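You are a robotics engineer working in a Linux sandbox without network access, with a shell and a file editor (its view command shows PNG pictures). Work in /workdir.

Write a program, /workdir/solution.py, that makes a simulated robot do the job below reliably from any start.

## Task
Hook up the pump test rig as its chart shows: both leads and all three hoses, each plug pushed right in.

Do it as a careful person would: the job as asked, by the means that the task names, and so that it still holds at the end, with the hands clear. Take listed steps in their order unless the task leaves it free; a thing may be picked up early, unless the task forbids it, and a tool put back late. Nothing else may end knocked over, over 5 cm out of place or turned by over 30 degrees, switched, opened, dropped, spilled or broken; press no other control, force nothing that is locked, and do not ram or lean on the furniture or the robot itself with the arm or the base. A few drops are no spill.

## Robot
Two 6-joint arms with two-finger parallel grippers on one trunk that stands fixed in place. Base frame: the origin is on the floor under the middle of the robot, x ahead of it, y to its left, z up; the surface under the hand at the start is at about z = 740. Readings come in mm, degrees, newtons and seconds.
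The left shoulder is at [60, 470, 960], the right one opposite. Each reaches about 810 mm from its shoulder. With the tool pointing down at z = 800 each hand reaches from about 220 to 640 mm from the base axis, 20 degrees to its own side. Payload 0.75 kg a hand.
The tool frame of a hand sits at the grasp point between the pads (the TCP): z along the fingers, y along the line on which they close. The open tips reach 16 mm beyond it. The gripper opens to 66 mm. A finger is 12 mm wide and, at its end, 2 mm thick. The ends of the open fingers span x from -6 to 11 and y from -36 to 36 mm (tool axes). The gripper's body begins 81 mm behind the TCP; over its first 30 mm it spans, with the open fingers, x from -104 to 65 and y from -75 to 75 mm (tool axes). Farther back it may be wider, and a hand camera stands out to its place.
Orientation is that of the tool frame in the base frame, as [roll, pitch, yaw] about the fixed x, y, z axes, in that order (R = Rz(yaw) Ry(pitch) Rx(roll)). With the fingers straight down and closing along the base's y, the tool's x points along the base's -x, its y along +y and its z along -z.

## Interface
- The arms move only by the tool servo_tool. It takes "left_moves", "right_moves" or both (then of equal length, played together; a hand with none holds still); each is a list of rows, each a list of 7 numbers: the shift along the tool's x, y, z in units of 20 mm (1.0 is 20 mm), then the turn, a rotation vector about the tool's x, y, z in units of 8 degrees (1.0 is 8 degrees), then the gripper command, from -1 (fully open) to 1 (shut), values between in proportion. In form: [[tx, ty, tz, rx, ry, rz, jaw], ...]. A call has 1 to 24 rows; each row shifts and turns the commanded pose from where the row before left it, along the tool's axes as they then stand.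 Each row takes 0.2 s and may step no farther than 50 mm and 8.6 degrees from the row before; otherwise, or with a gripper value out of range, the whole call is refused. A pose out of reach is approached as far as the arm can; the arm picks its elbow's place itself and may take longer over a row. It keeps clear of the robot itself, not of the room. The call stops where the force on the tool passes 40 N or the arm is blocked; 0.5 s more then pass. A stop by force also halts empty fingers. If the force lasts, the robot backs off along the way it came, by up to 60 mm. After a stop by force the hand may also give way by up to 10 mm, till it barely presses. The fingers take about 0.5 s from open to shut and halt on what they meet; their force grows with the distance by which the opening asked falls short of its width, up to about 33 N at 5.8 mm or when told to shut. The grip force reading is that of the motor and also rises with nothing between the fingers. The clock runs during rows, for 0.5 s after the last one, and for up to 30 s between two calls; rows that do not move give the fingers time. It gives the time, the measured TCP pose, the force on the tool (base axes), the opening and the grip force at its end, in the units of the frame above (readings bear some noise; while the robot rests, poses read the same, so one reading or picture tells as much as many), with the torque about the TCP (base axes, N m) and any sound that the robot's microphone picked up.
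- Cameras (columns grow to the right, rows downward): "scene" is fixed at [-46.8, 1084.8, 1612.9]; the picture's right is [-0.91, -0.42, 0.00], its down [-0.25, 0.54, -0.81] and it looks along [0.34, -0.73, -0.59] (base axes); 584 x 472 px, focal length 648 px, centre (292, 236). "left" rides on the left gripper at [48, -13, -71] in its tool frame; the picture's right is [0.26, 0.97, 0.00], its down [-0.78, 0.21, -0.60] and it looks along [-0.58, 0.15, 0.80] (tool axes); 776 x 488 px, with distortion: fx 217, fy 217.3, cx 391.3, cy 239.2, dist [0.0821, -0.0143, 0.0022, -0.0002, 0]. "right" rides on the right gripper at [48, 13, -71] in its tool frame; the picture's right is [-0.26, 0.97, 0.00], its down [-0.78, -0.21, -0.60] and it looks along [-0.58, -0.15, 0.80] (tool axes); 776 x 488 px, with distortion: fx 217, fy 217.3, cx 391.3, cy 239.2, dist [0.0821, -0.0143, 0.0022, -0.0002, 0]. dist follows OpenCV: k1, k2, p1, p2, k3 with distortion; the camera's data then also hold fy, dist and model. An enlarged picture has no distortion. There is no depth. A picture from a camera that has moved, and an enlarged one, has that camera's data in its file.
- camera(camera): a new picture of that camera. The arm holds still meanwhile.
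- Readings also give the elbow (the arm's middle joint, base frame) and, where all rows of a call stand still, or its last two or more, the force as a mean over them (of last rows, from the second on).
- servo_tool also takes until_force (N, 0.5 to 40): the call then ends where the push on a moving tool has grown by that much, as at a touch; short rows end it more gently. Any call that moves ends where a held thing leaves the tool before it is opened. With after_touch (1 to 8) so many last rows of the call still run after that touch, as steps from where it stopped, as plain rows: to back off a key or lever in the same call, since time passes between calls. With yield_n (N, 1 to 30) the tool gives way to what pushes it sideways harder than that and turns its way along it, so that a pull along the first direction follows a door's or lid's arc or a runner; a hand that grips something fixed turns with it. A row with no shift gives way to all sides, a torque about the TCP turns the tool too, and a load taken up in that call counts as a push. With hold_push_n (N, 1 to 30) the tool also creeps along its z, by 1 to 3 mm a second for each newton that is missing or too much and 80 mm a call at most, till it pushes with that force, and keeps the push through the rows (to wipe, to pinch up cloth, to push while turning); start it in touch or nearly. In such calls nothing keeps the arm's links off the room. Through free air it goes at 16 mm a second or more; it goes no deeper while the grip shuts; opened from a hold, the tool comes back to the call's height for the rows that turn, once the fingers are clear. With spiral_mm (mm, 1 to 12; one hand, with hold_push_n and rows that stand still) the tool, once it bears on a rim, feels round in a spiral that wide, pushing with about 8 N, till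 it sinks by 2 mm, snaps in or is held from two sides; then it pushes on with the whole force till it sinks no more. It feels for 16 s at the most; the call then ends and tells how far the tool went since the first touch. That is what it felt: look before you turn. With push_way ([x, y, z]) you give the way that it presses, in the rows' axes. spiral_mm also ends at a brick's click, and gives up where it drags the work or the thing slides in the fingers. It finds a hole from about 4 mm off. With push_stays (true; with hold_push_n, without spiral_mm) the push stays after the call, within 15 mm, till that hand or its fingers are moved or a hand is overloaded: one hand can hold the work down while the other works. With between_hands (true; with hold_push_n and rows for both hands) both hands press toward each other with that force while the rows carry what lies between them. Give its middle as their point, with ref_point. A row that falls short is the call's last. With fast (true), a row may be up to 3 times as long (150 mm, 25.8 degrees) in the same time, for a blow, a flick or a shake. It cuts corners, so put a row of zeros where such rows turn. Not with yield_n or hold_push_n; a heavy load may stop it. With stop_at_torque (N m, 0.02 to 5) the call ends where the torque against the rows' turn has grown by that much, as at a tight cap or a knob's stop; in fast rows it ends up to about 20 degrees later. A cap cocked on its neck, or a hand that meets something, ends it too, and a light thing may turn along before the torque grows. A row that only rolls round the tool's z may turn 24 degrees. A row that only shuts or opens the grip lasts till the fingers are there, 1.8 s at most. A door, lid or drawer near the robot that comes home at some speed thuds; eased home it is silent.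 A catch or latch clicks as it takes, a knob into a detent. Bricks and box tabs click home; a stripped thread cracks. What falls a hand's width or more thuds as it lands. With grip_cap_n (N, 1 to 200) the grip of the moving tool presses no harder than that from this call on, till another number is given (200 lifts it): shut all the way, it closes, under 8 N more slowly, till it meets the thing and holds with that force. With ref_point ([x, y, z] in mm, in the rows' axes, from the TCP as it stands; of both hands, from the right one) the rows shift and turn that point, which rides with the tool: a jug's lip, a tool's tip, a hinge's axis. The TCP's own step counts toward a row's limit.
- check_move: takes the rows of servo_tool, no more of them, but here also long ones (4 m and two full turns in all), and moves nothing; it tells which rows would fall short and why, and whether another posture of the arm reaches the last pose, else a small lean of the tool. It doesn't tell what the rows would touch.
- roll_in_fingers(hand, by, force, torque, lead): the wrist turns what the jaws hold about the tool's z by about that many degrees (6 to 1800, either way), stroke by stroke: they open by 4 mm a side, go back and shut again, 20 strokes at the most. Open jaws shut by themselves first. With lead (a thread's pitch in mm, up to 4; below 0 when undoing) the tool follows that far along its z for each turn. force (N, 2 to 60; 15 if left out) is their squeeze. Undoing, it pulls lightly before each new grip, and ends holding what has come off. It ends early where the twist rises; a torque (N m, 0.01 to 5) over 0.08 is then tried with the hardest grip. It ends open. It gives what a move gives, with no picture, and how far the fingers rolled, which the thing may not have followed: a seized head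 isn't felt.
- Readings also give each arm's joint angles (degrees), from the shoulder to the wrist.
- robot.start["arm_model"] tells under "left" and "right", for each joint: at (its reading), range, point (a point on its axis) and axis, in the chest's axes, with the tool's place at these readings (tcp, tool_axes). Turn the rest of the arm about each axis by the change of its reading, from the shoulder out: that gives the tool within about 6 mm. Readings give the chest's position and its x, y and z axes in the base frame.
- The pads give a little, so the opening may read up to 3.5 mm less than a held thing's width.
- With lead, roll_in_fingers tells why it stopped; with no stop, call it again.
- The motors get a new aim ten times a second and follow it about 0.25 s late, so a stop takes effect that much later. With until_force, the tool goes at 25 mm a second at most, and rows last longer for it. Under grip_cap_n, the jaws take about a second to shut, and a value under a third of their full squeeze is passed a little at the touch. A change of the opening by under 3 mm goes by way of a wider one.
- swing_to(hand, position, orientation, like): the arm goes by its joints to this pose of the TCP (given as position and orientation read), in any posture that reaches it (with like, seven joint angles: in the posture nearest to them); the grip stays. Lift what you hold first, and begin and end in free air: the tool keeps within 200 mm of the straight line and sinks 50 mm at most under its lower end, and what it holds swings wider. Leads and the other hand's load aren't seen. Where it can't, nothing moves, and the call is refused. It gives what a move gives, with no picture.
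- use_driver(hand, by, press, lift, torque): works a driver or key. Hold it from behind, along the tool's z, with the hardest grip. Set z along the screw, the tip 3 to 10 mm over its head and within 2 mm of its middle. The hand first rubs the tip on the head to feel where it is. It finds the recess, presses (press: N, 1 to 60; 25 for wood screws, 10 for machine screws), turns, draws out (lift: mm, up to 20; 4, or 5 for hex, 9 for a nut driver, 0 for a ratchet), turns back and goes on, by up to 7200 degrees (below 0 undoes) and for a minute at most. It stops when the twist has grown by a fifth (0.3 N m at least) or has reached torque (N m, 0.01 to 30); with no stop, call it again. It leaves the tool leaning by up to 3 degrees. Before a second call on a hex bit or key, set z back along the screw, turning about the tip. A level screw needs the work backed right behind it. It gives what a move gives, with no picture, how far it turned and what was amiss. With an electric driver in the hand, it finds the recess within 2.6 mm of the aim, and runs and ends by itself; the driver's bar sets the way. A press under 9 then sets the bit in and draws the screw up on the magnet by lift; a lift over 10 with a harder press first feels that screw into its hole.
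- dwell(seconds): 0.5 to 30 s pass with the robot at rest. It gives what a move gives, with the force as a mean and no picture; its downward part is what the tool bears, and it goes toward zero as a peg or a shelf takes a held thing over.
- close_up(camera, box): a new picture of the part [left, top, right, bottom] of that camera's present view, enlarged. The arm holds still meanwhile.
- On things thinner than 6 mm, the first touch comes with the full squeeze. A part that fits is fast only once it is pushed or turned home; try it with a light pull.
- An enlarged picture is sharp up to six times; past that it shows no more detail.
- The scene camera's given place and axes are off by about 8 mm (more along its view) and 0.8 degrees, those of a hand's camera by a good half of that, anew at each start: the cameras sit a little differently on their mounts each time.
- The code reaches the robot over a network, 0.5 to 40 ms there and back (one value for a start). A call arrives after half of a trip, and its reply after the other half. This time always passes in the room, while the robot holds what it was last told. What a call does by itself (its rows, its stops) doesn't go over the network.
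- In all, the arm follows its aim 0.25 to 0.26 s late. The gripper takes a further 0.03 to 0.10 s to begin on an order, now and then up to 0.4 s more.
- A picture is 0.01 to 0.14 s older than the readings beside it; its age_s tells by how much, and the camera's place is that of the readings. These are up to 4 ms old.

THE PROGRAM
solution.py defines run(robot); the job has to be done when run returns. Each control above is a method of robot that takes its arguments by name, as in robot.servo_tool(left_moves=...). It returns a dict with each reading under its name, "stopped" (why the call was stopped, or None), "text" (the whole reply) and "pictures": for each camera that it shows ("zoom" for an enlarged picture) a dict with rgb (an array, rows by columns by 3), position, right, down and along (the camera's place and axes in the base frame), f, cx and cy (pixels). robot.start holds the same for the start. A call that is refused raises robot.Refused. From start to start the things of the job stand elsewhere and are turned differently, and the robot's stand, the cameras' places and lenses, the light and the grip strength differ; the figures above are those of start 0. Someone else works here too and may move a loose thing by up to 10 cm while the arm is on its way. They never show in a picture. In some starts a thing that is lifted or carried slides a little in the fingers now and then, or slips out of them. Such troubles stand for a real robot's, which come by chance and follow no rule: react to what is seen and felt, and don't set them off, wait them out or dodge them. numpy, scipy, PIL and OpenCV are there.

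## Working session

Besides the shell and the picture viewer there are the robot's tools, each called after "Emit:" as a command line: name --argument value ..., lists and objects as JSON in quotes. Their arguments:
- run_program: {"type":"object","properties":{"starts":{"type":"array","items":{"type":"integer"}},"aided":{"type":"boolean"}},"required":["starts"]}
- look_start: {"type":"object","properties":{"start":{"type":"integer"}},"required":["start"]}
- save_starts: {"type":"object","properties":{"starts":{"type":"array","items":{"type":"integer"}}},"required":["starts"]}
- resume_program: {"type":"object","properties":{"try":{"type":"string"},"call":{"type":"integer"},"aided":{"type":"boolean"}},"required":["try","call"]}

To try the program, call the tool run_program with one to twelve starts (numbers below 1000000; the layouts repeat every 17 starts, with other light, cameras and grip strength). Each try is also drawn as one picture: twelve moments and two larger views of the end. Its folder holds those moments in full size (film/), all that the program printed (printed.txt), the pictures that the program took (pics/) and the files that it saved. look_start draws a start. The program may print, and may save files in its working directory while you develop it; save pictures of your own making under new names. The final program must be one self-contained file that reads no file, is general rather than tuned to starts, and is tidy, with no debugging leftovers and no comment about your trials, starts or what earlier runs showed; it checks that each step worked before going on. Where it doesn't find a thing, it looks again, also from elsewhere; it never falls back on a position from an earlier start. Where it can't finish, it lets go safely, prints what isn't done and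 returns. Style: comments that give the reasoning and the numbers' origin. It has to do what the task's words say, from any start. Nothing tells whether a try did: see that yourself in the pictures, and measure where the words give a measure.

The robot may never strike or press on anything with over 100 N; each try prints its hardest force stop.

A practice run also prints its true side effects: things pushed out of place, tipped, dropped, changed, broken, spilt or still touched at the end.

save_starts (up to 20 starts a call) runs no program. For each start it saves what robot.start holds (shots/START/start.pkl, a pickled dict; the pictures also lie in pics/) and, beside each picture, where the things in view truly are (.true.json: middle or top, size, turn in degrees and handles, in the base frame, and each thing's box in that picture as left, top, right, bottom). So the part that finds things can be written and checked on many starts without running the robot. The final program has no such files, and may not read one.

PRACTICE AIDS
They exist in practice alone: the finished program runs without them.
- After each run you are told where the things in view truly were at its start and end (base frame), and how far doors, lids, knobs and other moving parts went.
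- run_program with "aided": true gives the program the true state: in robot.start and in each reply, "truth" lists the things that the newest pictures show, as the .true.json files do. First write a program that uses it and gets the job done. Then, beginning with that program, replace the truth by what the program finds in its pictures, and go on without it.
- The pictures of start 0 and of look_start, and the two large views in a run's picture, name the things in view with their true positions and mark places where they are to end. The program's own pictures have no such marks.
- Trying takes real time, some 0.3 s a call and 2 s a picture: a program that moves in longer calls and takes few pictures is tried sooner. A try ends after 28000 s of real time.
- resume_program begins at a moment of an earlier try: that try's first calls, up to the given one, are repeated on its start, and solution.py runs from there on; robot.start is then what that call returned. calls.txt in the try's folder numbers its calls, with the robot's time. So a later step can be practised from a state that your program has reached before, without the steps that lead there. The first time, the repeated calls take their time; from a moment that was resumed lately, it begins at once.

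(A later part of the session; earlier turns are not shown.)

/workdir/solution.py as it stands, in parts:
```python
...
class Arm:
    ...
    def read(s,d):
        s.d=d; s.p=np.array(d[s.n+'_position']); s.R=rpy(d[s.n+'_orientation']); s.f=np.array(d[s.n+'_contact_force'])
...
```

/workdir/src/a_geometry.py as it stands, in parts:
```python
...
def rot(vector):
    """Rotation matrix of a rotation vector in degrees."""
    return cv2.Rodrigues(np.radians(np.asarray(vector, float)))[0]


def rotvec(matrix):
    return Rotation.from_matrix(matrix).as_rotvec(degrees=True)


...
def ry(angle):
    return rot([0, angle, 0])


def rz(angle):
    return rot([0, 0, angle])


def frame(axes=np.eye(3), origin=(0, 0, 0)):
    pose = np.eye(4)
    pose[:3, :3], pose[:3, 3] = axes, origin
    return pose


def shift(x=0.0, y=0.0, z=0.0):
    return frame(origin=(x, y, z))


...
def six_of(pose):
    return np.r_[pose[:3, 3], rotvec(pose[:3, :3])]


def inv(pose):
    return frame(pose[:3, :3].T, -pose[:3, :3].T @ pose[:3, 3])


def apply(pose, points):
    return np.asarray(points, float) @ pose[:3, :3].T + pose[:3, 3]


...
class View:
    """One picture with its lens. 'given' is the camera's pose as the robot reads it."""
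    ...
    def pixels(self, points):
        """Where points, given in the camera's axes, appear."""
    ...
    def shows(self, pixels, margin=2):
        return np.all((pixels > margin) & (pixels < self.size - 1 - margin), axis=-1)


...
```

View /workdir/tmp/m.png

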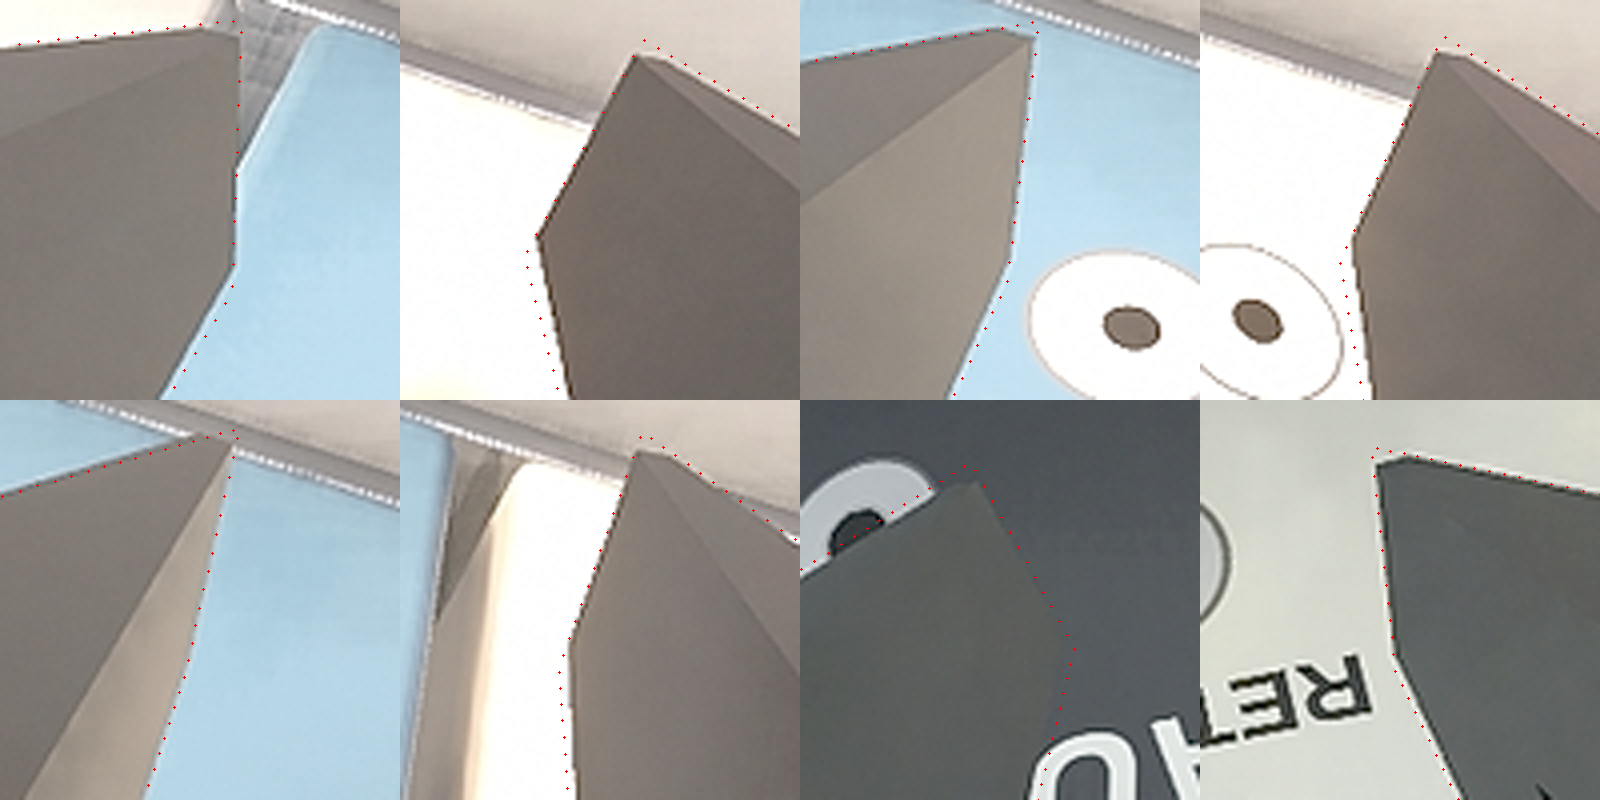

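View /workdir/tmp/m2.png

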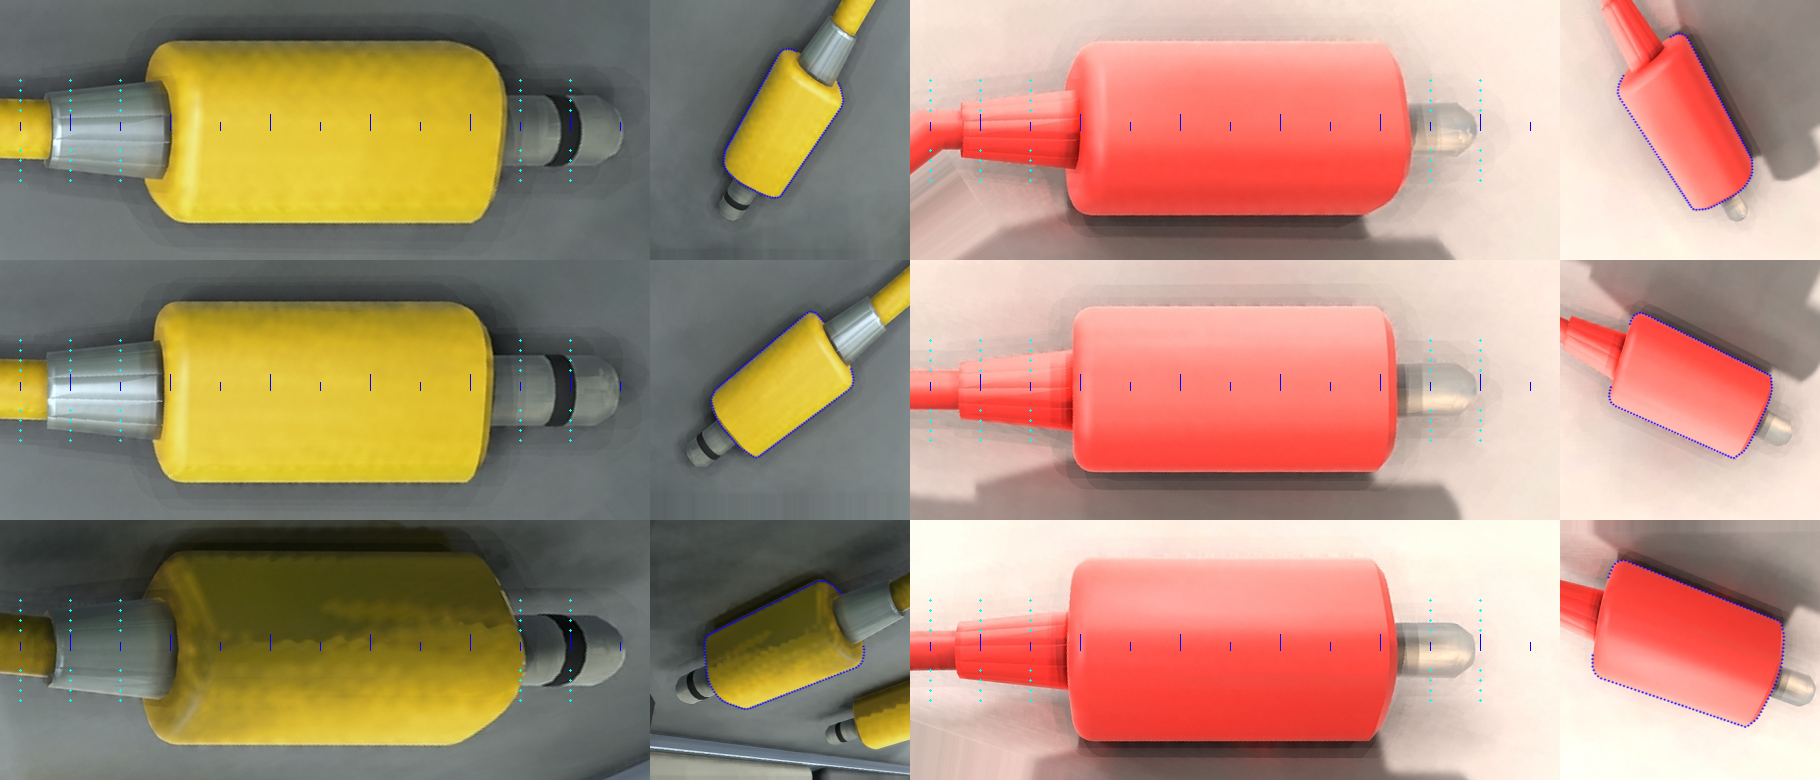

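```bash
cd /workdir; cat > src/c_arm.py <<'EOF'
# ------------------------------------------------------------------------------------ arm

# Half the dead band that friction leaves between a joint's command and its angle (degrees;
# waist, shoulder, elbow, forearm roll, wrist pitch, hand roll), a little under its usual size.
DEAD_BAND = np.array([0.27, 0.55, 0.33, 0.15, 0.12, 0.15])
OPEN = 66.0


class Arm:
    """Kinematics and motion of one arm. Poses here are as the motors read them."""

    def __init__(self, robot, name):
        self.robot, self.name = robot, name
        self.side = 1 if name == "left" else -1
        model = robot.start["arm_model"][name]
        shoulder, elbow, wrist = np.array(model["point"])[[1, 3, 5]]
        self.shoulder = shoulder + robot.start["chest position"]
        self.links = np.linalg.norm([elbow - shoulder, wrist - elbow, model["tcp"] - wrist], axis=1)
        self.take(robot.start)
        self.aim = self.read.copy()
        self.slack = np.zeros(6)  # where each joint's command stands in its dead band
        self.opening = OPEN

    def take(self, reply):
        angles = reply[self.name + "_orientation"]
        self.read = frame(Rotation.from_euler("xyz", angles, degrees=True).as_matrix(),
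                          reply[self.name + "_position"])
        self.force = np.array(reply[self.name + "_contact_force"])
        self.width = reply[self.name + "_grip_width"]
        self.reply = reply

    def joints(self, pose):
        """Waist, upper arm from the vertical, elbow, and the wrist's three angles."""
        upper, fore, hand = self.links
        wrist = pose[:3, 3] - hand * pose[:3, 2] - self.shoulder
        span = np.linalg.norm(wrist)
        line = np.arctan2(np.hypot(wrist[0], wrist[1]), wrist[2])
        above = np.arccos(np.clip((upper**2 + span**2 - fore**2) / (2 * upper * span), -1, 1))
        below = np.arccos(np.clip((fore**2 + span**2 - upper**2) / (2 * fore * span), -1, 1))
        big = np.degrees([np.arctan2(wrist[1], wrist[0]), line - above, above + below])
        rest = (rz(big[0]) @ ry(big[1] + big[2])).T @ pose[:3, :3]
        return np.r_[big, np.degrees([np.arctan2(rest[1, 2], rest[0, 2]),
                                      np.arccos(np.clip(rest[2, 2], -1, 1)),
                                      np.arctan2(rest[2, 1], -rest[2, 0])])]

    def pose_at(self, q):
        upper = rz(q[0]) @ ry(q[1])
        fore = upper @ ry(q[2])
        hand = fore @ rz(q[3]) @ ry(q[4]) @ rz(q[5])
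        return frame(hand, self.shoulder + self.links @ [upper[:, 2], fore[:, 2], hand[:, 2]])

    def send(self, aims, **options):
        """Plays a list of commanded poses; returns why it was stopped, or None."""
        jaw = float(np.clip(1 - 2 * self.opening / OPEN, -1, 1))
        for first in range(0, len(aims), 24):
            rows = []
            for aim in aims[first:first + 24]:
                row = six_of(inv(self.aim) @ aim) / [20, 20, 20, 8, 8, 8]
                rows.append([float(value) for value in row] + [jaw])
                self.aim = aim
            self.take(self.robot.servo_tool(**{self.name + "_moves": rows}, **options))
            if self.reply["stopped"] or "hold_push_n" in options:
                # The robot has put its command back at the hand.
                self.aim, self.slack = self.read.copy(), np.zeros(6)
                return self.reply["stopped"]
        return None

    def travel(self, waypoints, step=25.0, **options):
        """Straight lines through the waypoints, with every joint led across its dead band."""
        before = self.joints(self.read)
        sag = inv(self.pose_at(before + self.slack)) @ self.aim
        aims, start, slack, moved = [], self.read, self.slack, np.zeros(6)
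        for goal in waypoints:
            moved = self.joints(goal) - before
            for pose in between(start, goal, step):
                q = self.joints(pose)
                slack = np.clip(slack + 10 * (q - before), -DEAD_BAND, DEAD_BAND)
                aims.append(self.pose_at(q + slack) @ sag)
                before = q
            start = goal
        stopped = self.send(aims, **options)
        if not stopped:
            # A joint that hardly had to move may have stuck; then its slack took up the step.
            stuck = np.where(np.abs(moved) < 0.6, before - self.joints(self.read), 0)
            self.slack = np.clip(slack + stuck, -DEAD_BAND, DEAD_BAND)
        return stopped

    def grip(self, opening):
        self.opening = opening
        self.send([self.aim] * 3)


def between(start, goal, step):
    """Poses from start to goal, at most step mm and a fifth as many degrees apart."""
    way = goal[:3, 3] - start[:3, 3]
    turn = rotvec(start[:3, :3].T @ goal[:3, :3])
    count = int(max(np.linalg.norm(way) / step, np.linalg.norm(turn) / min(6.0, step / 5))) + 1
    return [frame(start[:3, :3] @ rot(turn * k / count), start[:3, 3] + way * k / count)
            for k in range(1, count + 1)]


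def hand_pose(position, pitch, yaw=0.0):
    """The tool pointing down, leaning its fingers forward by pitch, and turned by yaw."""
    return frame(rz(yaw) @ ry(180 - pitch), position)
EOF
cat > src/0_head.py <<'EOF'
import itertools

import cv2
import numpy as np
from scipy.spatial.transform import Rotation

EOF
cat > e5.py <<'EOF'
import sys,pickle
def run(robot):
    np.set_printoptions(precision=1, suppress=True, linewidth=200)
    out=sys.stdout; sys.stdout=open('log.txt','w')
    L=Arm(robot,'left');R=Arm(robot,'right')
    log=[]
    def pic(a,zoom=None,tag=None):
        d=robot.camera(camera=a.name) if zoom is None else robot.close_up(camera=a.name,box=[int(z) for z in zoom])
        p=list(d['pictures'].values())[0]
        log.append(dict(hand=a.name,read={k:v for k,v in a.reply.items() if k not in('pictures','text')},pic=p,truth=d.get('truth'),tag=tag))
        return p,d.get('truth')
    def go(a,T,n=3):
        es=[]
        for k in range(n):
            s=a.travel([T]); es.append(a.read[:3,3]-T[:3,3])
            if s: print(s)
        print(a.name,T[:3,3],*es,rotvec(a.read[:3,:3]@T[:3,:3].T))
    plugs=[t for t in robot.start['truth'] if 'plug' in t['name']]
    ym=np.mean([t['centre'][1] for t in plugs])
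    for a,o in ((R,L),(L,R)):
        go(o,hand_pose([330,480*o.side,1000],0),1)
        go(a,hand_pose([420,a.side*150,1050],50),1)
        for w in (66,43,20):
            a.grip(w); pic(a,[230,140,550,340],'finger')
        pic(a,None,'fingerwide')
        a.grip(66)
        for dy in (60,260):
            go(a,hand_pose([390,a.side*dy,890],22))
            p,tr=pic(a,None,'wide'); v=View(p)
            for t in tr:
                if 'plug' in t['name']:
                    u=v.pixels(apply(inv(v.given),t['centre']))
                    if v.shows(u,40) and u[1]<200:
                        u=np.clip(u,[96,61],[679,426]); pic(a,[u[0]-95,u[1]-60,u[0]+95,u[1]+60],('plug',t))
            for cx in (130,300,470,640): pic(a,[cx-110,120,cx+110,280],'rig')
        rng=np.random.default_rng(0); T=hand_pose([400,a.side*100,870],30); go(a,T)
        for k in range(8):
            T=shift(*rng.normal(0,2.5,3))@T; go(a,T)
        for y,x,z,pitch,yaw in [(20,400,850,35,0),(150,420,830,30,20),(300,420,830,12,-20),(400,400,850,10,0),(250,330,980,15,0),(60,330,960,15,0)]:
            go(a,hand_pose([x,a.side*y,z],pitch,yaw*a.side),1); pic(a,None,'wide2')
    pickle.dump(log,open('log.pkl','wb'))
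    sys.stdout=out
EOF
cat src/0_head.py src/a_geometry.py src/c_arm.py e5.py > solution.py
```

```text
(no output)
```

Emit:
run_program --starts '[1,3,8]' --aided true

```text
start 1: the program ran to its end; ended at 108 s after 148 calls; force stops 0; side effects: none; picture: runs/006_start1/film.png
truly, at the start (base frame, mm): red lead middle [358.0, 455.0, 743.0]; red power plug middle [482.0, 451.0, 748.0], turned -108.0 degrees; red power plug middle [460.0, 384.0, 748.0], turned -108.0 degrees; black lead middle [353.0, 198.0, 743.0]; black power plug middle [434.0, 292.0, 748.0], turned -57.0 degrees; black power plug middle [472.0, 233.0, 748.0], turned -57.0 degrees; blue hose middle [397.0, 92.0, 744.0]; blue hose plug middle [508.0, 151.0, 748.0], turned -78.0 degrees; blue hose plug middle [522.0, 83.0, 748.0], turned -78.0 degrees; yellow hose middle [314.0, -34.0, 744.0]; yellow hose plug middle [439.0, -32.0, 748.0], turned -105.0 degrees; yellow hose plug middle [420.0, -100.0, 748.0], turned -105.0 degrees; green hose middle [333.0, -191.0, 744.0]; green hose plug middle [455.0, -163.0, 748.0], turned -93.0 degrees; green hose plug middle [451.0, -233.0, 748.0], turned -93.0 degrees; cell pack middle [370.0, -355.0, 748.0], turned 0.0 degrees
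truly, at the end (base frame, mm): red lead middle [358.0, 455.0, 743.0]; red power plug middle [482.0, 451.0, 748.0], turned -108.0 degrees; red power plug middle [460.0, 384.0, 748.0], turned -108.0 degrees; black lead middle [353.0, 198.0, 743.0]; black power plug middle [434.0, 292.0, 748.0], turned -57.0 degrees; black power plug middle [472.0, 233.0, 748.0], turned -57.0 degrees; blue hose middle [397.0, 92.0, 744.0]; blue hose plug middle [508.0, 151.0, 748.0], turned -78.0 degrees; blue hose plug middle [522.0, 83.0, 748.0], turned -78.0 degrees; yellow hose middle [314.0, -34.0, 744.0]; yellow hose plug middle [439.0, -32.0, 748.0], turned -105.0 degrees; yellow hose plug middle [420.0, -100.0, 748.0], turned -105.0 degrees; green hose middle [333.0, -191.0, 744.0]; green hose plug middle [455.0, -163.0, 748.0], turned -93.0 degrees; green hose plug middle [451.0, -233.0, 748.0], turned -93.0 degrees; brown spares box right front ear middle [330.0, -521.0, 741.0], turned to -0.0 degrees (shut 90.0, open 0.0)
truly, parts that move: brown spares box right front ear turns from 90 (shut) to 0 (open) degrees: -0 at the start, -0 to -0 on the way, -0 at the end

start 3: the program ran to its end; ended at 107 s after 145 calls; force stops 0; side effects: none; picture: runs/006_start3/film.png
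truly, at the start (base frame, mm): red lead middle [286.0, 348.0, 743.0]; red power plug middle [407.0, 327.0, 748.0], turned -117.0 degrees; red power plug middle [376.0, 264.0, 748.0], turned -117.0 degrees; black lead middle [271.0, 206.0, 743.0]; black power plug middle [395.0, 205.0, 748.0], turned -107.0 degrees; black power plug middle [374.0, 138.0, 748.0], turned -107.0 degrees; blue hose middle [299.0, 7.0, 744.0]; blue hose plug middle [423.0, 26.0, 748.0], turned -98.0 degrees; blue hose plug middle [413.0, -43.0, 748.0], turned -98.0 degrees; yellow hose middle [278.0, -232.0, 744.0]; yellow hose plug middle [348.0, -129.0, 748.0], turned -50.0 degrees; yellow hose plug middle [393.0, -182.0, 748.0], turned -50.0 degrees; green hose middle [270.0, -337.0, 744.0]; green hose plug middle [365.0, -256.0, 748.0], turned -66.0 degrees; green hose plug middle [394.0, -320.0, 748.0], turned -66.0 degrees; nozzle pack middle [410.0, -455.0, 749.0], turned 0.0 degrees
truly, at the end (base frame, mm): red lead middle [286.0, 348.0, 743.0]; red power plug middle [407.0, 327.0, 748.0], turned -117.0 degrees; red power plug middle [376.0, 264.0, 748.0], turned -117.0 degrees; black lead middle [271.0, 206.0, 743.0]; black power plug middle [395.0, 205.0, 748.0], turned -107.0 degrees; black power plug middle [374.0, 138.0, 748.0], turned -107.0 degrees; blue hose middle [299.0, 7.0, 744.0]; blue hose plug middle [423.0, 26.0, 748.0], turned -98.0 degrees; blue hose plug middle [413.0, -43.0, 748.0], turned -98.0 degrees; yellow hose middle [278.0, -232.0, 744.0]; yellow hose plug middle [348.0, -129.0, 748.0], turned -50.0 degrees; yellow hose plug middle [393.0, -182.0, 748.0], turned -50.0 degrees; green hose middle [270.0, -337.0, 744.0]; green hose plug middle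 [365.0, -256.0, 748.0], turned -66.0 degrees; green hose plug middle [394.0, -320.0, 748.0], turned -66.0 degrees; cell pack middle [270.0, -455.0, 748.0], turned 0.0 degrees

start 8: the program ran to its end; ended at 105 s after 150 calls; force stops 0; side effects: none; picture: runs/006_start8/film.png
truly, at the start (base frame, mm): red lead middle [269.0, 248.0, 743.0]; red power plug middle [389.0, 278.0, 748.0], turned -93.0 degrees; red power plug middle [386.0, 208.0, 748.0], turned -93.0 degrees; black lead middle [317.0, 102.0, 743.0]; black power plug middle [429.0, 154.0, 748.0], turned -82.0 degrees; black power plug middle [439.0, 85.0, 748.0], turned -82.0 degrees; blue hose middle [355.0, -3.0, 744.0]; blue hose plug middle [473.0, 38.0, 748.0], turned -87.0 degrees; blue hose plug middle [477.0, -32.0, 748.0], turned -87.0 degrees; yellow hose middle [317.0, -195.0, 744.0]; yellow hose plug middle [409.0, -110.0, 748.0], turned -63.0 degrees; yellow hose plug middle [440.0, -172.0, 748.0], turned -63.0 degrees; green hose middle [349.0, -362.0, 744.0]; green hose plug middle [447.0, -284.0, 748.0], turned -67.0 degrees; green hose plug middle [473.0, -348.0, 748.0], turned -67.0 degrees
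truly, at the end (base frame, mm): red lead middle [269.0, 248.0, 743.0]; red power plug middle [389.0, 278.0, 748.0], turned -93.0 degrees; red power plug middle [386.0, 208.0, 748.0], turned -93.0 degrees; black lead middle [317.0, 102.0, 743.0]; black power plug middle [429.0, 154.0, 748.0], turned -82.0 degrees; black power plug middle [439.0, 85.0, 748.0], turned -82.0 degrees; blue hose middle [355.0, -3.0, 744.0]; blue hose plug middle [473.0, 38.0, 748.0], turned -87.0 degrees; blue hose plug middle [477.0, -32.0, 748.0], turned -87.0 degrees; yellow hose middle [317.0, -195.0, 744.0]; yellow hose plug middle [409.0, -110.0, 748.0], turned -63.0 degrees; yellow hose plug middle [440.0, -172.0, 748.0], turned -63.0 degrees; green hose middle [349.0, -362.0, 744.0]; green hose plug middle [447.0, -284.0, 748.0], turned -67.0 degrees; green hose plug middle [473.0, -348.0, 748.0], turned -67.0 degrees; cell pack middle [320.0, -455.0, 748.0], turned 0.0 degrees
```

```bash
cd /workdir; cat runs/006_start3/log.txt | cut -c1-150
```

```text
left [ 330.  480. 1000.] [-1.  -1.  -4.1] [-1.2  0.3  0.1]
right [ 420. -150. 1050.] [-0.6  0.1 -0.7] [-0.1  0.4 -0.1]
right [390. -60. 890.] [ 1.8 -1.8  0.6] [ 1.2  0.  -0.9] [ 0.2  1.8 -0.2] [-0.   0.2  0.3]
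right [ 390. -260.  890.] [0.2 2.9 1.6] [-0.3  0.   0.1] [-1.1 -1.8 -0.6] [-0.3  0.2 -0. ]
right [ 400. -100.  870.] [-0.9 -1.9 -1.8] [ 0.3  0.6 -0.8] [ 0.  -0.2 -0.8] [-0.2  0.  -0.1]
right [ 400.3 -100.3  871.6] [-0.5 -0.5 -2.7] [-0.1 -0.1  0.5] [-0.1 -0.2  0.5] [-0.   0.2  0.2]
right [ 400.6 -101.7  872.5] [0.6 1.3 1.2] [ 1.4 -0.   1.6] [ 0.2 -0.2  0.2] [ 0.4  0.2 -0.5]
right [403.8 -99.3 870.7] [-0.9 -1.1  1.3] [-0.3 -0.1  1.1] [ 1.3 -0.4  0.1] [ 0.3  0.1 -0.1]
right [ 400.7 -100.9  870.8] [ 1.6  0.7 -1.2] [ 0.4 -1.2 -1. ] [-0.8 -0.6  0.6] [ 0.  -0.  -0.1]
right [ 394.9 -101.4  867.7] [0.4 0.3 1.3] [0.3 0.4 1.4] [-0.1 -0.8  1.7] [-0.  -0.1 -0.1]
right [ 393.  -102.8  866.9] [1.  1.1 1.3] [-0.6 -0.1 -1.7] [-1.5  0.1 -2.3] [-0.1  0.1  0.1]
right [ 394.1 -100.2  866.6] [-1.  -0.9  1.2] [0.2 1.1 0.7] [ 0.8 -0.1  0.7] [ 0.1 -0.2  0.2]
right [ 397.5 -101.8  867.5] [ 0.2 -2.2 -1.9] [ 1.4 -0.7  0.8] [1.4 0.8 0.3] [ 0.3 -0.1  0.1]
right [400. -20. 850.] [-2.1 -0.3 -1.9] [-0.2 -0.1  0.4]
right [ 420. -150.  830.] [ 2.   1.5 -0.8] [ 0.2 -0.2 -0.4]
right [ 420. -300.  830.] [1.4 1.3 2.8] [ 0.6  0.5 -0.3]
right [ 400. -400.  850.] [-0.9  1.4  0.5] [ 0.  -0.2  0.5]
right [ 330. -250.  980.] [-1.5 -4.2 -0.9] [-0.6  0.3 -0.1]
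right [330. -60. 960.] [ 0.1 -0.3 -1.2] [-0.5 -0.2 -0.1]
right [ 330. -480. 1000.] [-0.5  3.6 -2.3] [ 1.4  0.4 -0.6]
left [ 420.  150. 1050.] [-4.5 -0.8 -0.8] [1.  0.3 0.6]
left [390.  60. 890.] [0.7 3.6 0.3] [ 1.4  0.4 -1.6] [ 1.7 -2.1 -1.9] [-0.2 -0.2 -0.3]
left [390. 260. 890.] [-0.1 -0.9  2.4] [-1.  -0.9  0.7] [-1.   0.8 -1.6] [ 0.6  0.1 -0.5]
left [400. 100. 870.] [-1.2  0.5 -1. ] [ 1.4 -0.2 -0.6] [ 1.   0.9 -0.9] [ 0.3 -0.3  0.2]
left [400.3  99.7 871.6] [-1.3  0.3 -2.2] [ 0.1 -1.1  0.7] [0.9 0.3 1.1] [ 0.  -0.  -0.1]
left [400.6  98.3 872.5] [0.1 0.9 0.9] [ 0.1 -0.3  1.5] [ 0.7 -2.2  1.6] [ 0.2 -0.5 -0.5]
left [403.8 100.7 870.7] [-0.1 -1.7  0.4] [-0.1  0.7 -2. ] [-0.6  2.  -1.8] [0.4 0.2 0.1]
left [400.7  99.1 870.8] [-0.7 -0.  -1.8] [ 0.6 -0.3  1. ] [-0.4  0.6  0.4] [-0.1  0.1  0.5]
left [394.9  98.6 867.7] [-0.1 -0.4  0.7] [-0.6 -0.3 -0.4] [-0.7  1.4 -0.7] [ 0.4  0.1 -0.3]
left [393.   97.2 866.9] [-0.  -0.5  1.4] [ 0.5 -1.1  1.7] [ 0.5  1.4 -0.5] [-0.   0.2  0.3]
left [394.1  99.8 866.6] [ 0.3 -0.1 -0.9] [ 0.  -0.  -0.5] [0.7 1.6 0.5] [ 0.2 -0.4 -0.2]
left [397.5  98.2 867.5] [-1.6  1.3  1.8] [ 0.2 -0.8 -0.4] [ 0.1 -1.5 -0.4] [ 0.2  0.2 -0.5]
left [400.  20. 850.] [-0.7  1.4 -1. ] [ 0.6 -0.1 -0.3]
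left [420. 150. 830.] [ 2.4 -1.2 -1.4] [-0.2 -0.1  0.2]
left [420. 300. 830.] [ 0.7 -1.6  1.5] [-1.1  0.3  0.5]
left [400. 400. 850.] [ 0.  -0.1 -0.4] [-0.1  0.  -0.3]
left [330. 250. 980.] [-0.6  3.5  1.4] [ 0.7  0.2 -0.1]
left [330.  60. 960.] [-1.7 -0.9 -1. ] [ 0.6 -0.3 -0. ]
```

```bash
cd /workdir && ls && cat src/0_head.py src/a_geometry.py src/c_arm.py
```

```text
ba1.py
ba2.py
dev.py
e1.py
e2.py
e3.py
e4.py
e5.py
fm.py
geo.py
kin.py
lib0.py
mont.py
pics
pm.py
runs
shots
solution.py
src
start0
tmp
import itertools

import cv2
import numpy as np
from scipy.spatial.transform import Rotation

# ------------------------------------------------------------------------------- geometry

def rot(vector):
    """Rotation matrix of a rotation vector in degrees."""
    return cv2.Rodrigues(np.radians(np.asarray(vector, float)))[0]


def rotvec(matrix):
    return Rotation.from_matrix(matrix).as_rotvec(degrees=True)


def rx(angle):
    return rot([angle, 0, 0])


def ry(angle):
    return rot([0, angle, 0])


def rz(angle):
    return rot([0, 0, angle])


def frame(axes=np.eye(3), origin=(0, 0, 0)):
    pose = np.eye(4)
    pose[:3, :3], pose[:3, 3] = axes, origin
    return pose


def shift(x=0.0, y=0.0, z=0.0):
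    return frame(origin=(x, y, z))


def nudge(six):
    """The pose of a shift (mm) followed by a rotation vector (degrees)."""
    return frame(rot(six[3:]), six[:3])


def six_of(pose):
    return np.r_[pose[:3, 3], rotvec(pose[:3, :3])]


def inv(pose):
    return frame(pose[:3, :3].T, -pose[:3, :3].T @ pose[:3, 3])


def apply(pose, points):
    return np.asarray(points, float) @ pose[:3, :3].T + pose[:3, 3]


def unit(vectors):
    return vectors / (np.linalg.norm(vectors, axis=-1, keepdims=True) + 1e-12)


def heading(pose):
    return np.degrees(np.arctan2(pose[1, 0], pose[0, 0]))


def slopes(function, x, step=0.01):
    """A function's value at x and its Jacobian there."""
    value = function(x)
    return value, np.stack([(function(x + e) - value) / step for e in np.eye(len(x)) * step], -1)


class View:
    """One picture with its lens. 'given' is the camera's pose as the robot reads it."""

    def __init__(self, picture):
        self.rgb = picture["rgb"].astype(np.float32)
        self.grey = self.rgb.mean(2)
        self.size = np.array(self.grey.shape[::-1])
        self.focal = np.array([picture["f"], picture.get("fy", picture["f"])])
        self.centre = np.array([picture["cx"], picture["cy"]])
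        self.dist = np.array(picture.get("dist", np.zeros(5)), float)
        axes = np.stack([picture["right"], picture["down"], picture["along"]], 1)
        self.given = frame(Rotation.from_matrix(axes).as_matrix(), picture["position"])

    def pixels(self, points):
        """Where points, given in the camera's axes, appear."""
        depth = np.maximum(points[..., 2], 1.0)
        x, y = points[..., 0] / depth, points[..., 1] / depth
        r2 = np.minimum(x * x + y * y, 5.0)  # the lens polynomial folds back beyond this
        k1, k2, p1, p2, k3 = self.dist
        gain = 1 + r2 * (k1 + r2 * (k2 + r2 * k3))
        return self.centre + self.focal * np.stack(
            [x * gain + 2 * p1 * x * y + p2 * (r2 + 2 * x * x),
             y * gain + 2 * p2 * x * y + p1 * (r2 + 2 * y * y)], -1)

    def rays(self, pixels):
        """Unit directions, in the camera's axes, along which pixels look."""
        pixels = np.asarray(pixels, float)
        rays = np.ones(pixels.shape[:-1] + (3,))
        rays[..., :2] = (pixels - self.centre) / self.focal
        for _ in range(15):
            rays[..., :2] += 0.8 * (pixels - self.pixels(rays)) / self.focal
        return unit(rays)

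    def shows(self, pixels, margin=2):
        return np.all((pixels > margin) & (pixels < self.size - 1 - margin), axis=-1)


def sample(image, pixels):
    """Interpolated image values at pixel positions of any shape."""
    grid = np.asarray(pixels, np.float32).reshape(len(pixels), -1, 2)
    values = cv2.remap(image, grid, None, cv2.INTER_LINEAR, borderMode=cv2.BORDER_REPLICATE)
    return values.reshape(np.shape(pixels)[:-1] + image.shape[2:])


def hull_of(pixels):
    return cv2.convexHull(pixels.astype(np.float32), returnPoints=False)[:, 0]


def outside_by(polygon_points, pixels):
    """How far pixels lie outside the convex hull of other pixels (below 0: inside)."""
    corners = polygon_points[hull_of(polygon_points)]
    normals = unit(np.roll(corners, -1, 0) - corners)[:, ::-1] * [1, -1]
    return (pixels @ normals.T - (corners * normals).sum(1)).max(-1)


def outline(view, pose, solid, count):
    """Points evenly spread round a convex solid's silhouette, with their outward normals."""
    pixels = view.pixels(apply(pose, solid))
    first = hull_of(pixels)
    second = np.roll(first, -1)
    sides = pixels[second] - pixels[first]
    lengths = np.linalg.norm(sides, axis=1)
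    ends = np.cumsum(lengths)
    at = (np.arange(count) + 0.5) / count * ends[-1]
    side = np.searchsorted(ends, at)
    share = (1 - (ends[side] - at) / lengths[side])[:, None]
    points = solid[first[side]] * (1 - share) + solid[second[side]] * share
    return points, unit(sides[side])[:, ::-1] * [1, -1]


def find_edges(image, pixels, normals, reach, signed=True):
    """For each point, the offset along its normal to where the image falls most, and the fall."""
    offsets = np.linspace(-1.25 * reach, 1.25 * reach, 41)
    across = np.linspace(-1, 1, 3) * max(1.0, reach / 6)
    spots = (pixels[:, None, None] + offsets[:, None, None] * normals[:, None, None]
             + across[:, None] * (normals[:, ::-1] * [1, -1])[:, None, None])
    profile = sample(image, spots).mean(2)
    gap = int(np.clip(round(1.0 / (offsets[1] - offsets[0])), 2, 6))
    fall = profile[:, :-2 * gap] - profile[:, 2 * gap:]
    fall = np.maximum(fall, 0) if signed else np.abs(fall)
    offsets = offsets[gap:-gap]
    # The square root lets a fair edge near the expected place beat a strong one far from it.
    best = (np.sqrt(fall) * np.exp(-0.7 * (offsets / reach) ** 2)).argmax(1)
    near = np.abs(np.arange(len(offsets)) - best[:, None]) <= gap + 1
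    peak = (fall * near).max(1)
    weight = np.maximum(fall - 0.6 * peak[:, None], 0) * near + 1e-9
    return (weight * offsets).sum(1) / weight.sum(1), peak


def fit_pose(view, image, expected, spread, marks, reaches, start=None, contrast=8.0, signed=True):
    """Moves a model till its edges lie on the picture's.

    expected is the model's likely pose in the camera's axes and spread its uncertainty along
    and about the model's own axes; marks(pose) gives the visible edge points and normals.
    The search narrows through the given reaches (px). Returns the pose, and the share of the
    points that have a clear edge where the model puts them.
    """
    x = np.zeros(6) if start is None else six_of(inv(expected) @ start)
    stiffness = np.diag(1 / np.square(spread, dtype=float))
    support = 0.0
    for reach in reaches:
        points, normals = marks(expected @ nudge(x))
        pixels = view.pixels(apply(expected @ nudge(x), points))
        seen = view.shows(pixels)
        if seen.sum() < 8:
            return expected @ nudge(x), 0.0
        points, normals, pixels = points[seen], normals[seen], pixels[seen]
        offset, fall = find_edges(image, pixels, normals, reach, signed)
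        clear = np.minimum(fall / contrast, 1) ** 2
        _, jacobian = slopes(
            lambda y: (view.pixels(apply(expected @ nudge(y), points)) * normals).sum(1), x)
        move = np.zeros(6)
        for scale in reach * np.array([0.7, 0.5, 0.35, 0.3, 0.3]):
            # Neighbouring points err together, so all of them count as twenty measurements.
            weight = clear / (1 + ((offset - jacobian @ move) / scale) ** 2) ** 2
            weighted = jacobian.T * weight * 20 / len(points) / scale ** 2
            move = np.linalg.solve(weighted @ jacobian + stiffness,
                                   weighted @ offset - stiffness @ x)
        x = x + move
        support = np.mean(clear * (np.abs(offset - jacobian @ move) < 0.4 * reach))
    return expected @ nudge(x), support


def best_matches(view, image, poses, marks, reach, contrast=8.0, keep=1):
    """Slides the outline of each pose over the picture; returns the poses that fit best."""
    blur = max(1.0, reach / 20)
    smooth = cv2.GaussianBlur(image, (0, 0), blur)
    gradient = np.dstack(np.gradient(smooth)[::-1]) * 2.5 * blur / contrast
    steps = np.arange(-reach, reach + 1, max(1.0, blur))
    slides = np.stack(np.meshgrid(steps, steps), -1).reshape(-1, 2)
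    found = []
    for pose in poses:
        points, normals = marks(pose)
        if len(points) < 8:
            continue
        points = apply(pose, points)
        local = sample(gradient, view.pixels(points)[:, None] + slides)
        fall = -(local * normals[:, None]).sum(2)
        size = np.linalg.norm(local, axis=2)
        # Edges count by how well they line up, not by strength, so clutter can't outvote.
        score = (np.maximum(fall, 0) ** 3 / (size ** 3 + 0.5)).mean(0)
        middle = points.mean(0)
        ray = view.rays(view.pixels(middle) + slides[score.argmax()])
        found.append((score.max(), shift(*(ray * np.linalg.norm(middle) - middle)) @ pose))
    return [pose for _, pose in sorted(found, key=lambda item: -item[0])[:keep]]
# ------------------------------------------------------------------------------------ arm

# Half the dead band that friction leaves between a joint's command and its angle (degrees;
# waist, shoulder, elbow, forearm roll, wrist pitch, hand roll), a little under its usual size.
DEAD_BAND = np.array([0.27, 0.55, 0.33, 0.15, 0.12, 0.15])
OPEN = 66.0


class Arm:
    """Kinematics and motion of one arm. Poses here are as the motors read them."""

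    def __init__(self, robot, name):
        self.robot, self.name = robot, name
        self.side = 1 if name == "left" else -1
        model = robot.start["arm_model"][name]
        shoulder, elbow, wrist = np.array(model["point"])[[1, 3, 5]]
        self.shoulder = shoulder + robot.start["chest position"]
        self.links = np.linalg.norm([elbow - shoulder, wrist - elbow, model["tcp"] - wrist], axis=1)
        self.take(robot.start)
        self.aim = self.read.copy()
        self.slack = np.zeros(6)  # where each joint's command stands in its dead band
        self.opening = OPEN

    def take(self, reply):
        angles = reply[self.name + "_orientation"]
        self.read = frame(Rotation.from_euler("xyz", angles, degrees=True).as_matrix(),
                          reply[self.name + "_position"])
        self.force = np.array(reply[self.name + "_contact_force"])
        self.width = reply[self.name + "_grip_width"]
        self.reply = reply

    def joints(self, pose):
        """Waist, upper arm from the vertical, elbow, and the wrist's three angles."""
        upper, fore, hand = self.links
        wrist = pose[:3, 3] - hand * pose[:3, 2] - self.shoulder
        span = np.linalg.norm(wrist)
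        line = np.arctan2(np.hypot(wrist[0], wrist[1]), wrist[2])
        above = np.arccos(np.clip((upper**2 + span**2 - fore**2) / (2 * upper * span), -1, 1))
        below = np.arccos(np.clip((fore**2 + span**2 - upper**2) / (2 * fore * span), -1, 1))
        big = np.degrees([np.arctan2(wrist[1], wrist[0]), line - above, above + below])
        rest = (rz(big[0]) @ ry(big[1] + big[2])).T @ pose[:3, :3]
        return np.r_[big, np.degrees([np.arctan2(rest[1, 2], rest[0, 2]),
                                      np.arccos(np.clip(rest[2, 2], -1, 1)),
                                      np.arctan2(rest[2, 1], -rest[2, 0])])]

    def pose_at(self, q):
        upper = rz(q[0]) @ ry(q[1])
        fore = upper @ ry(q[2])
        hand = fore @ rz(q[3]) @ ry(q[4]) @ rz(q[5])
        return frame(hand, self.shoulder + self.links @ [upper[:, 2], fore[:, 2], hand[:, 2]])

    def send(self, aims, **options):
        """Plays a list of commanded poses; returns why it was stopped, or None."""
        jaw = float(np.clip(1 - 2 * self.opening / OPEN, -1, 1))
        for first in range(0, len(aims), 24):
            rows = []
            for aim in aims[first:first + 24]:
                row = six_of(inv(self.aim) @ aim) / [20, 20, 20, 8, 8, 8]
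                rows.append([float(value) for value in row] + [jaw])
                self.aim = aim
            self.take(self.robot.servo_tool(**{self.name + "_moves": rows}, **options))
            if self.reply["stopped"] or "hold_push_n" in options:
                # The robot has put its command back at the hand.
                self.aim, self.slack = self.read.copy(), np.zeros(6)
                return self.reply["stopped"]
        return None

    def travel(self, waypoints, step=25.0, **options):
        """Straight lines through the waypoints, with every joint led across its dead band."""
        before = self.joints(self.read)
        sag = inv(self.pose_at(before + self.slack)) @ self.aim
        aims, start, slack, moved = [], self.read, self.slack, np.zeros(6)
        for goal in waypoints:
            moved = self.joints(goal) - before
            for pose in between(start, goal, step):
                q = self.joints(pose)
                slack = np.clip(slack + 10 * (q - before), -DEAD_BAND, DEAD_BAND)
                aims.append(self.pose_at(q + slack) @ sag)
                before = q
            start = goal
        stopped = self.send(aims, **options)
        if not stopped:
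            # A joint that hardly had to move may have stuck; then its slack took up the step.
            stuck = np.where(np.abs(moved) < 0.6, before - self.joints(self.read), 0)
            self.slack = np.clip(slack + stuck, -DEAD_BAND, DEAD_BAND)
        return stopped

    def grip(self, opening):
        self.opening = opening
        self.send([self.aim] * 3)


def between(start, goal, step):
    """Poses from start to goal, at most step mm and a fifth as many degrees apart."""
    way = goal[:3, 3] - start[:3, 3]
    turn = rotvec(start[:3, :3].T @ goal[:3, :3])
    count = int(max(np.linalg.norm(way) / step, np.linalg.norm(turn) / min(6.0, step / 5))) + 1
    return [frame(start[:3, :3] @ rot(turn * k / count), start[:3, 3] + way * k / count)
            for k in range(1, count + 1)]


def hand_pose(position, pitch, yaw=0.0):
    """The tool pointing down, leaning its fingers forward by pitch, and turned by yaw."""
    return frame(rz(yaw) @ ry(180 - pitch), position)
```

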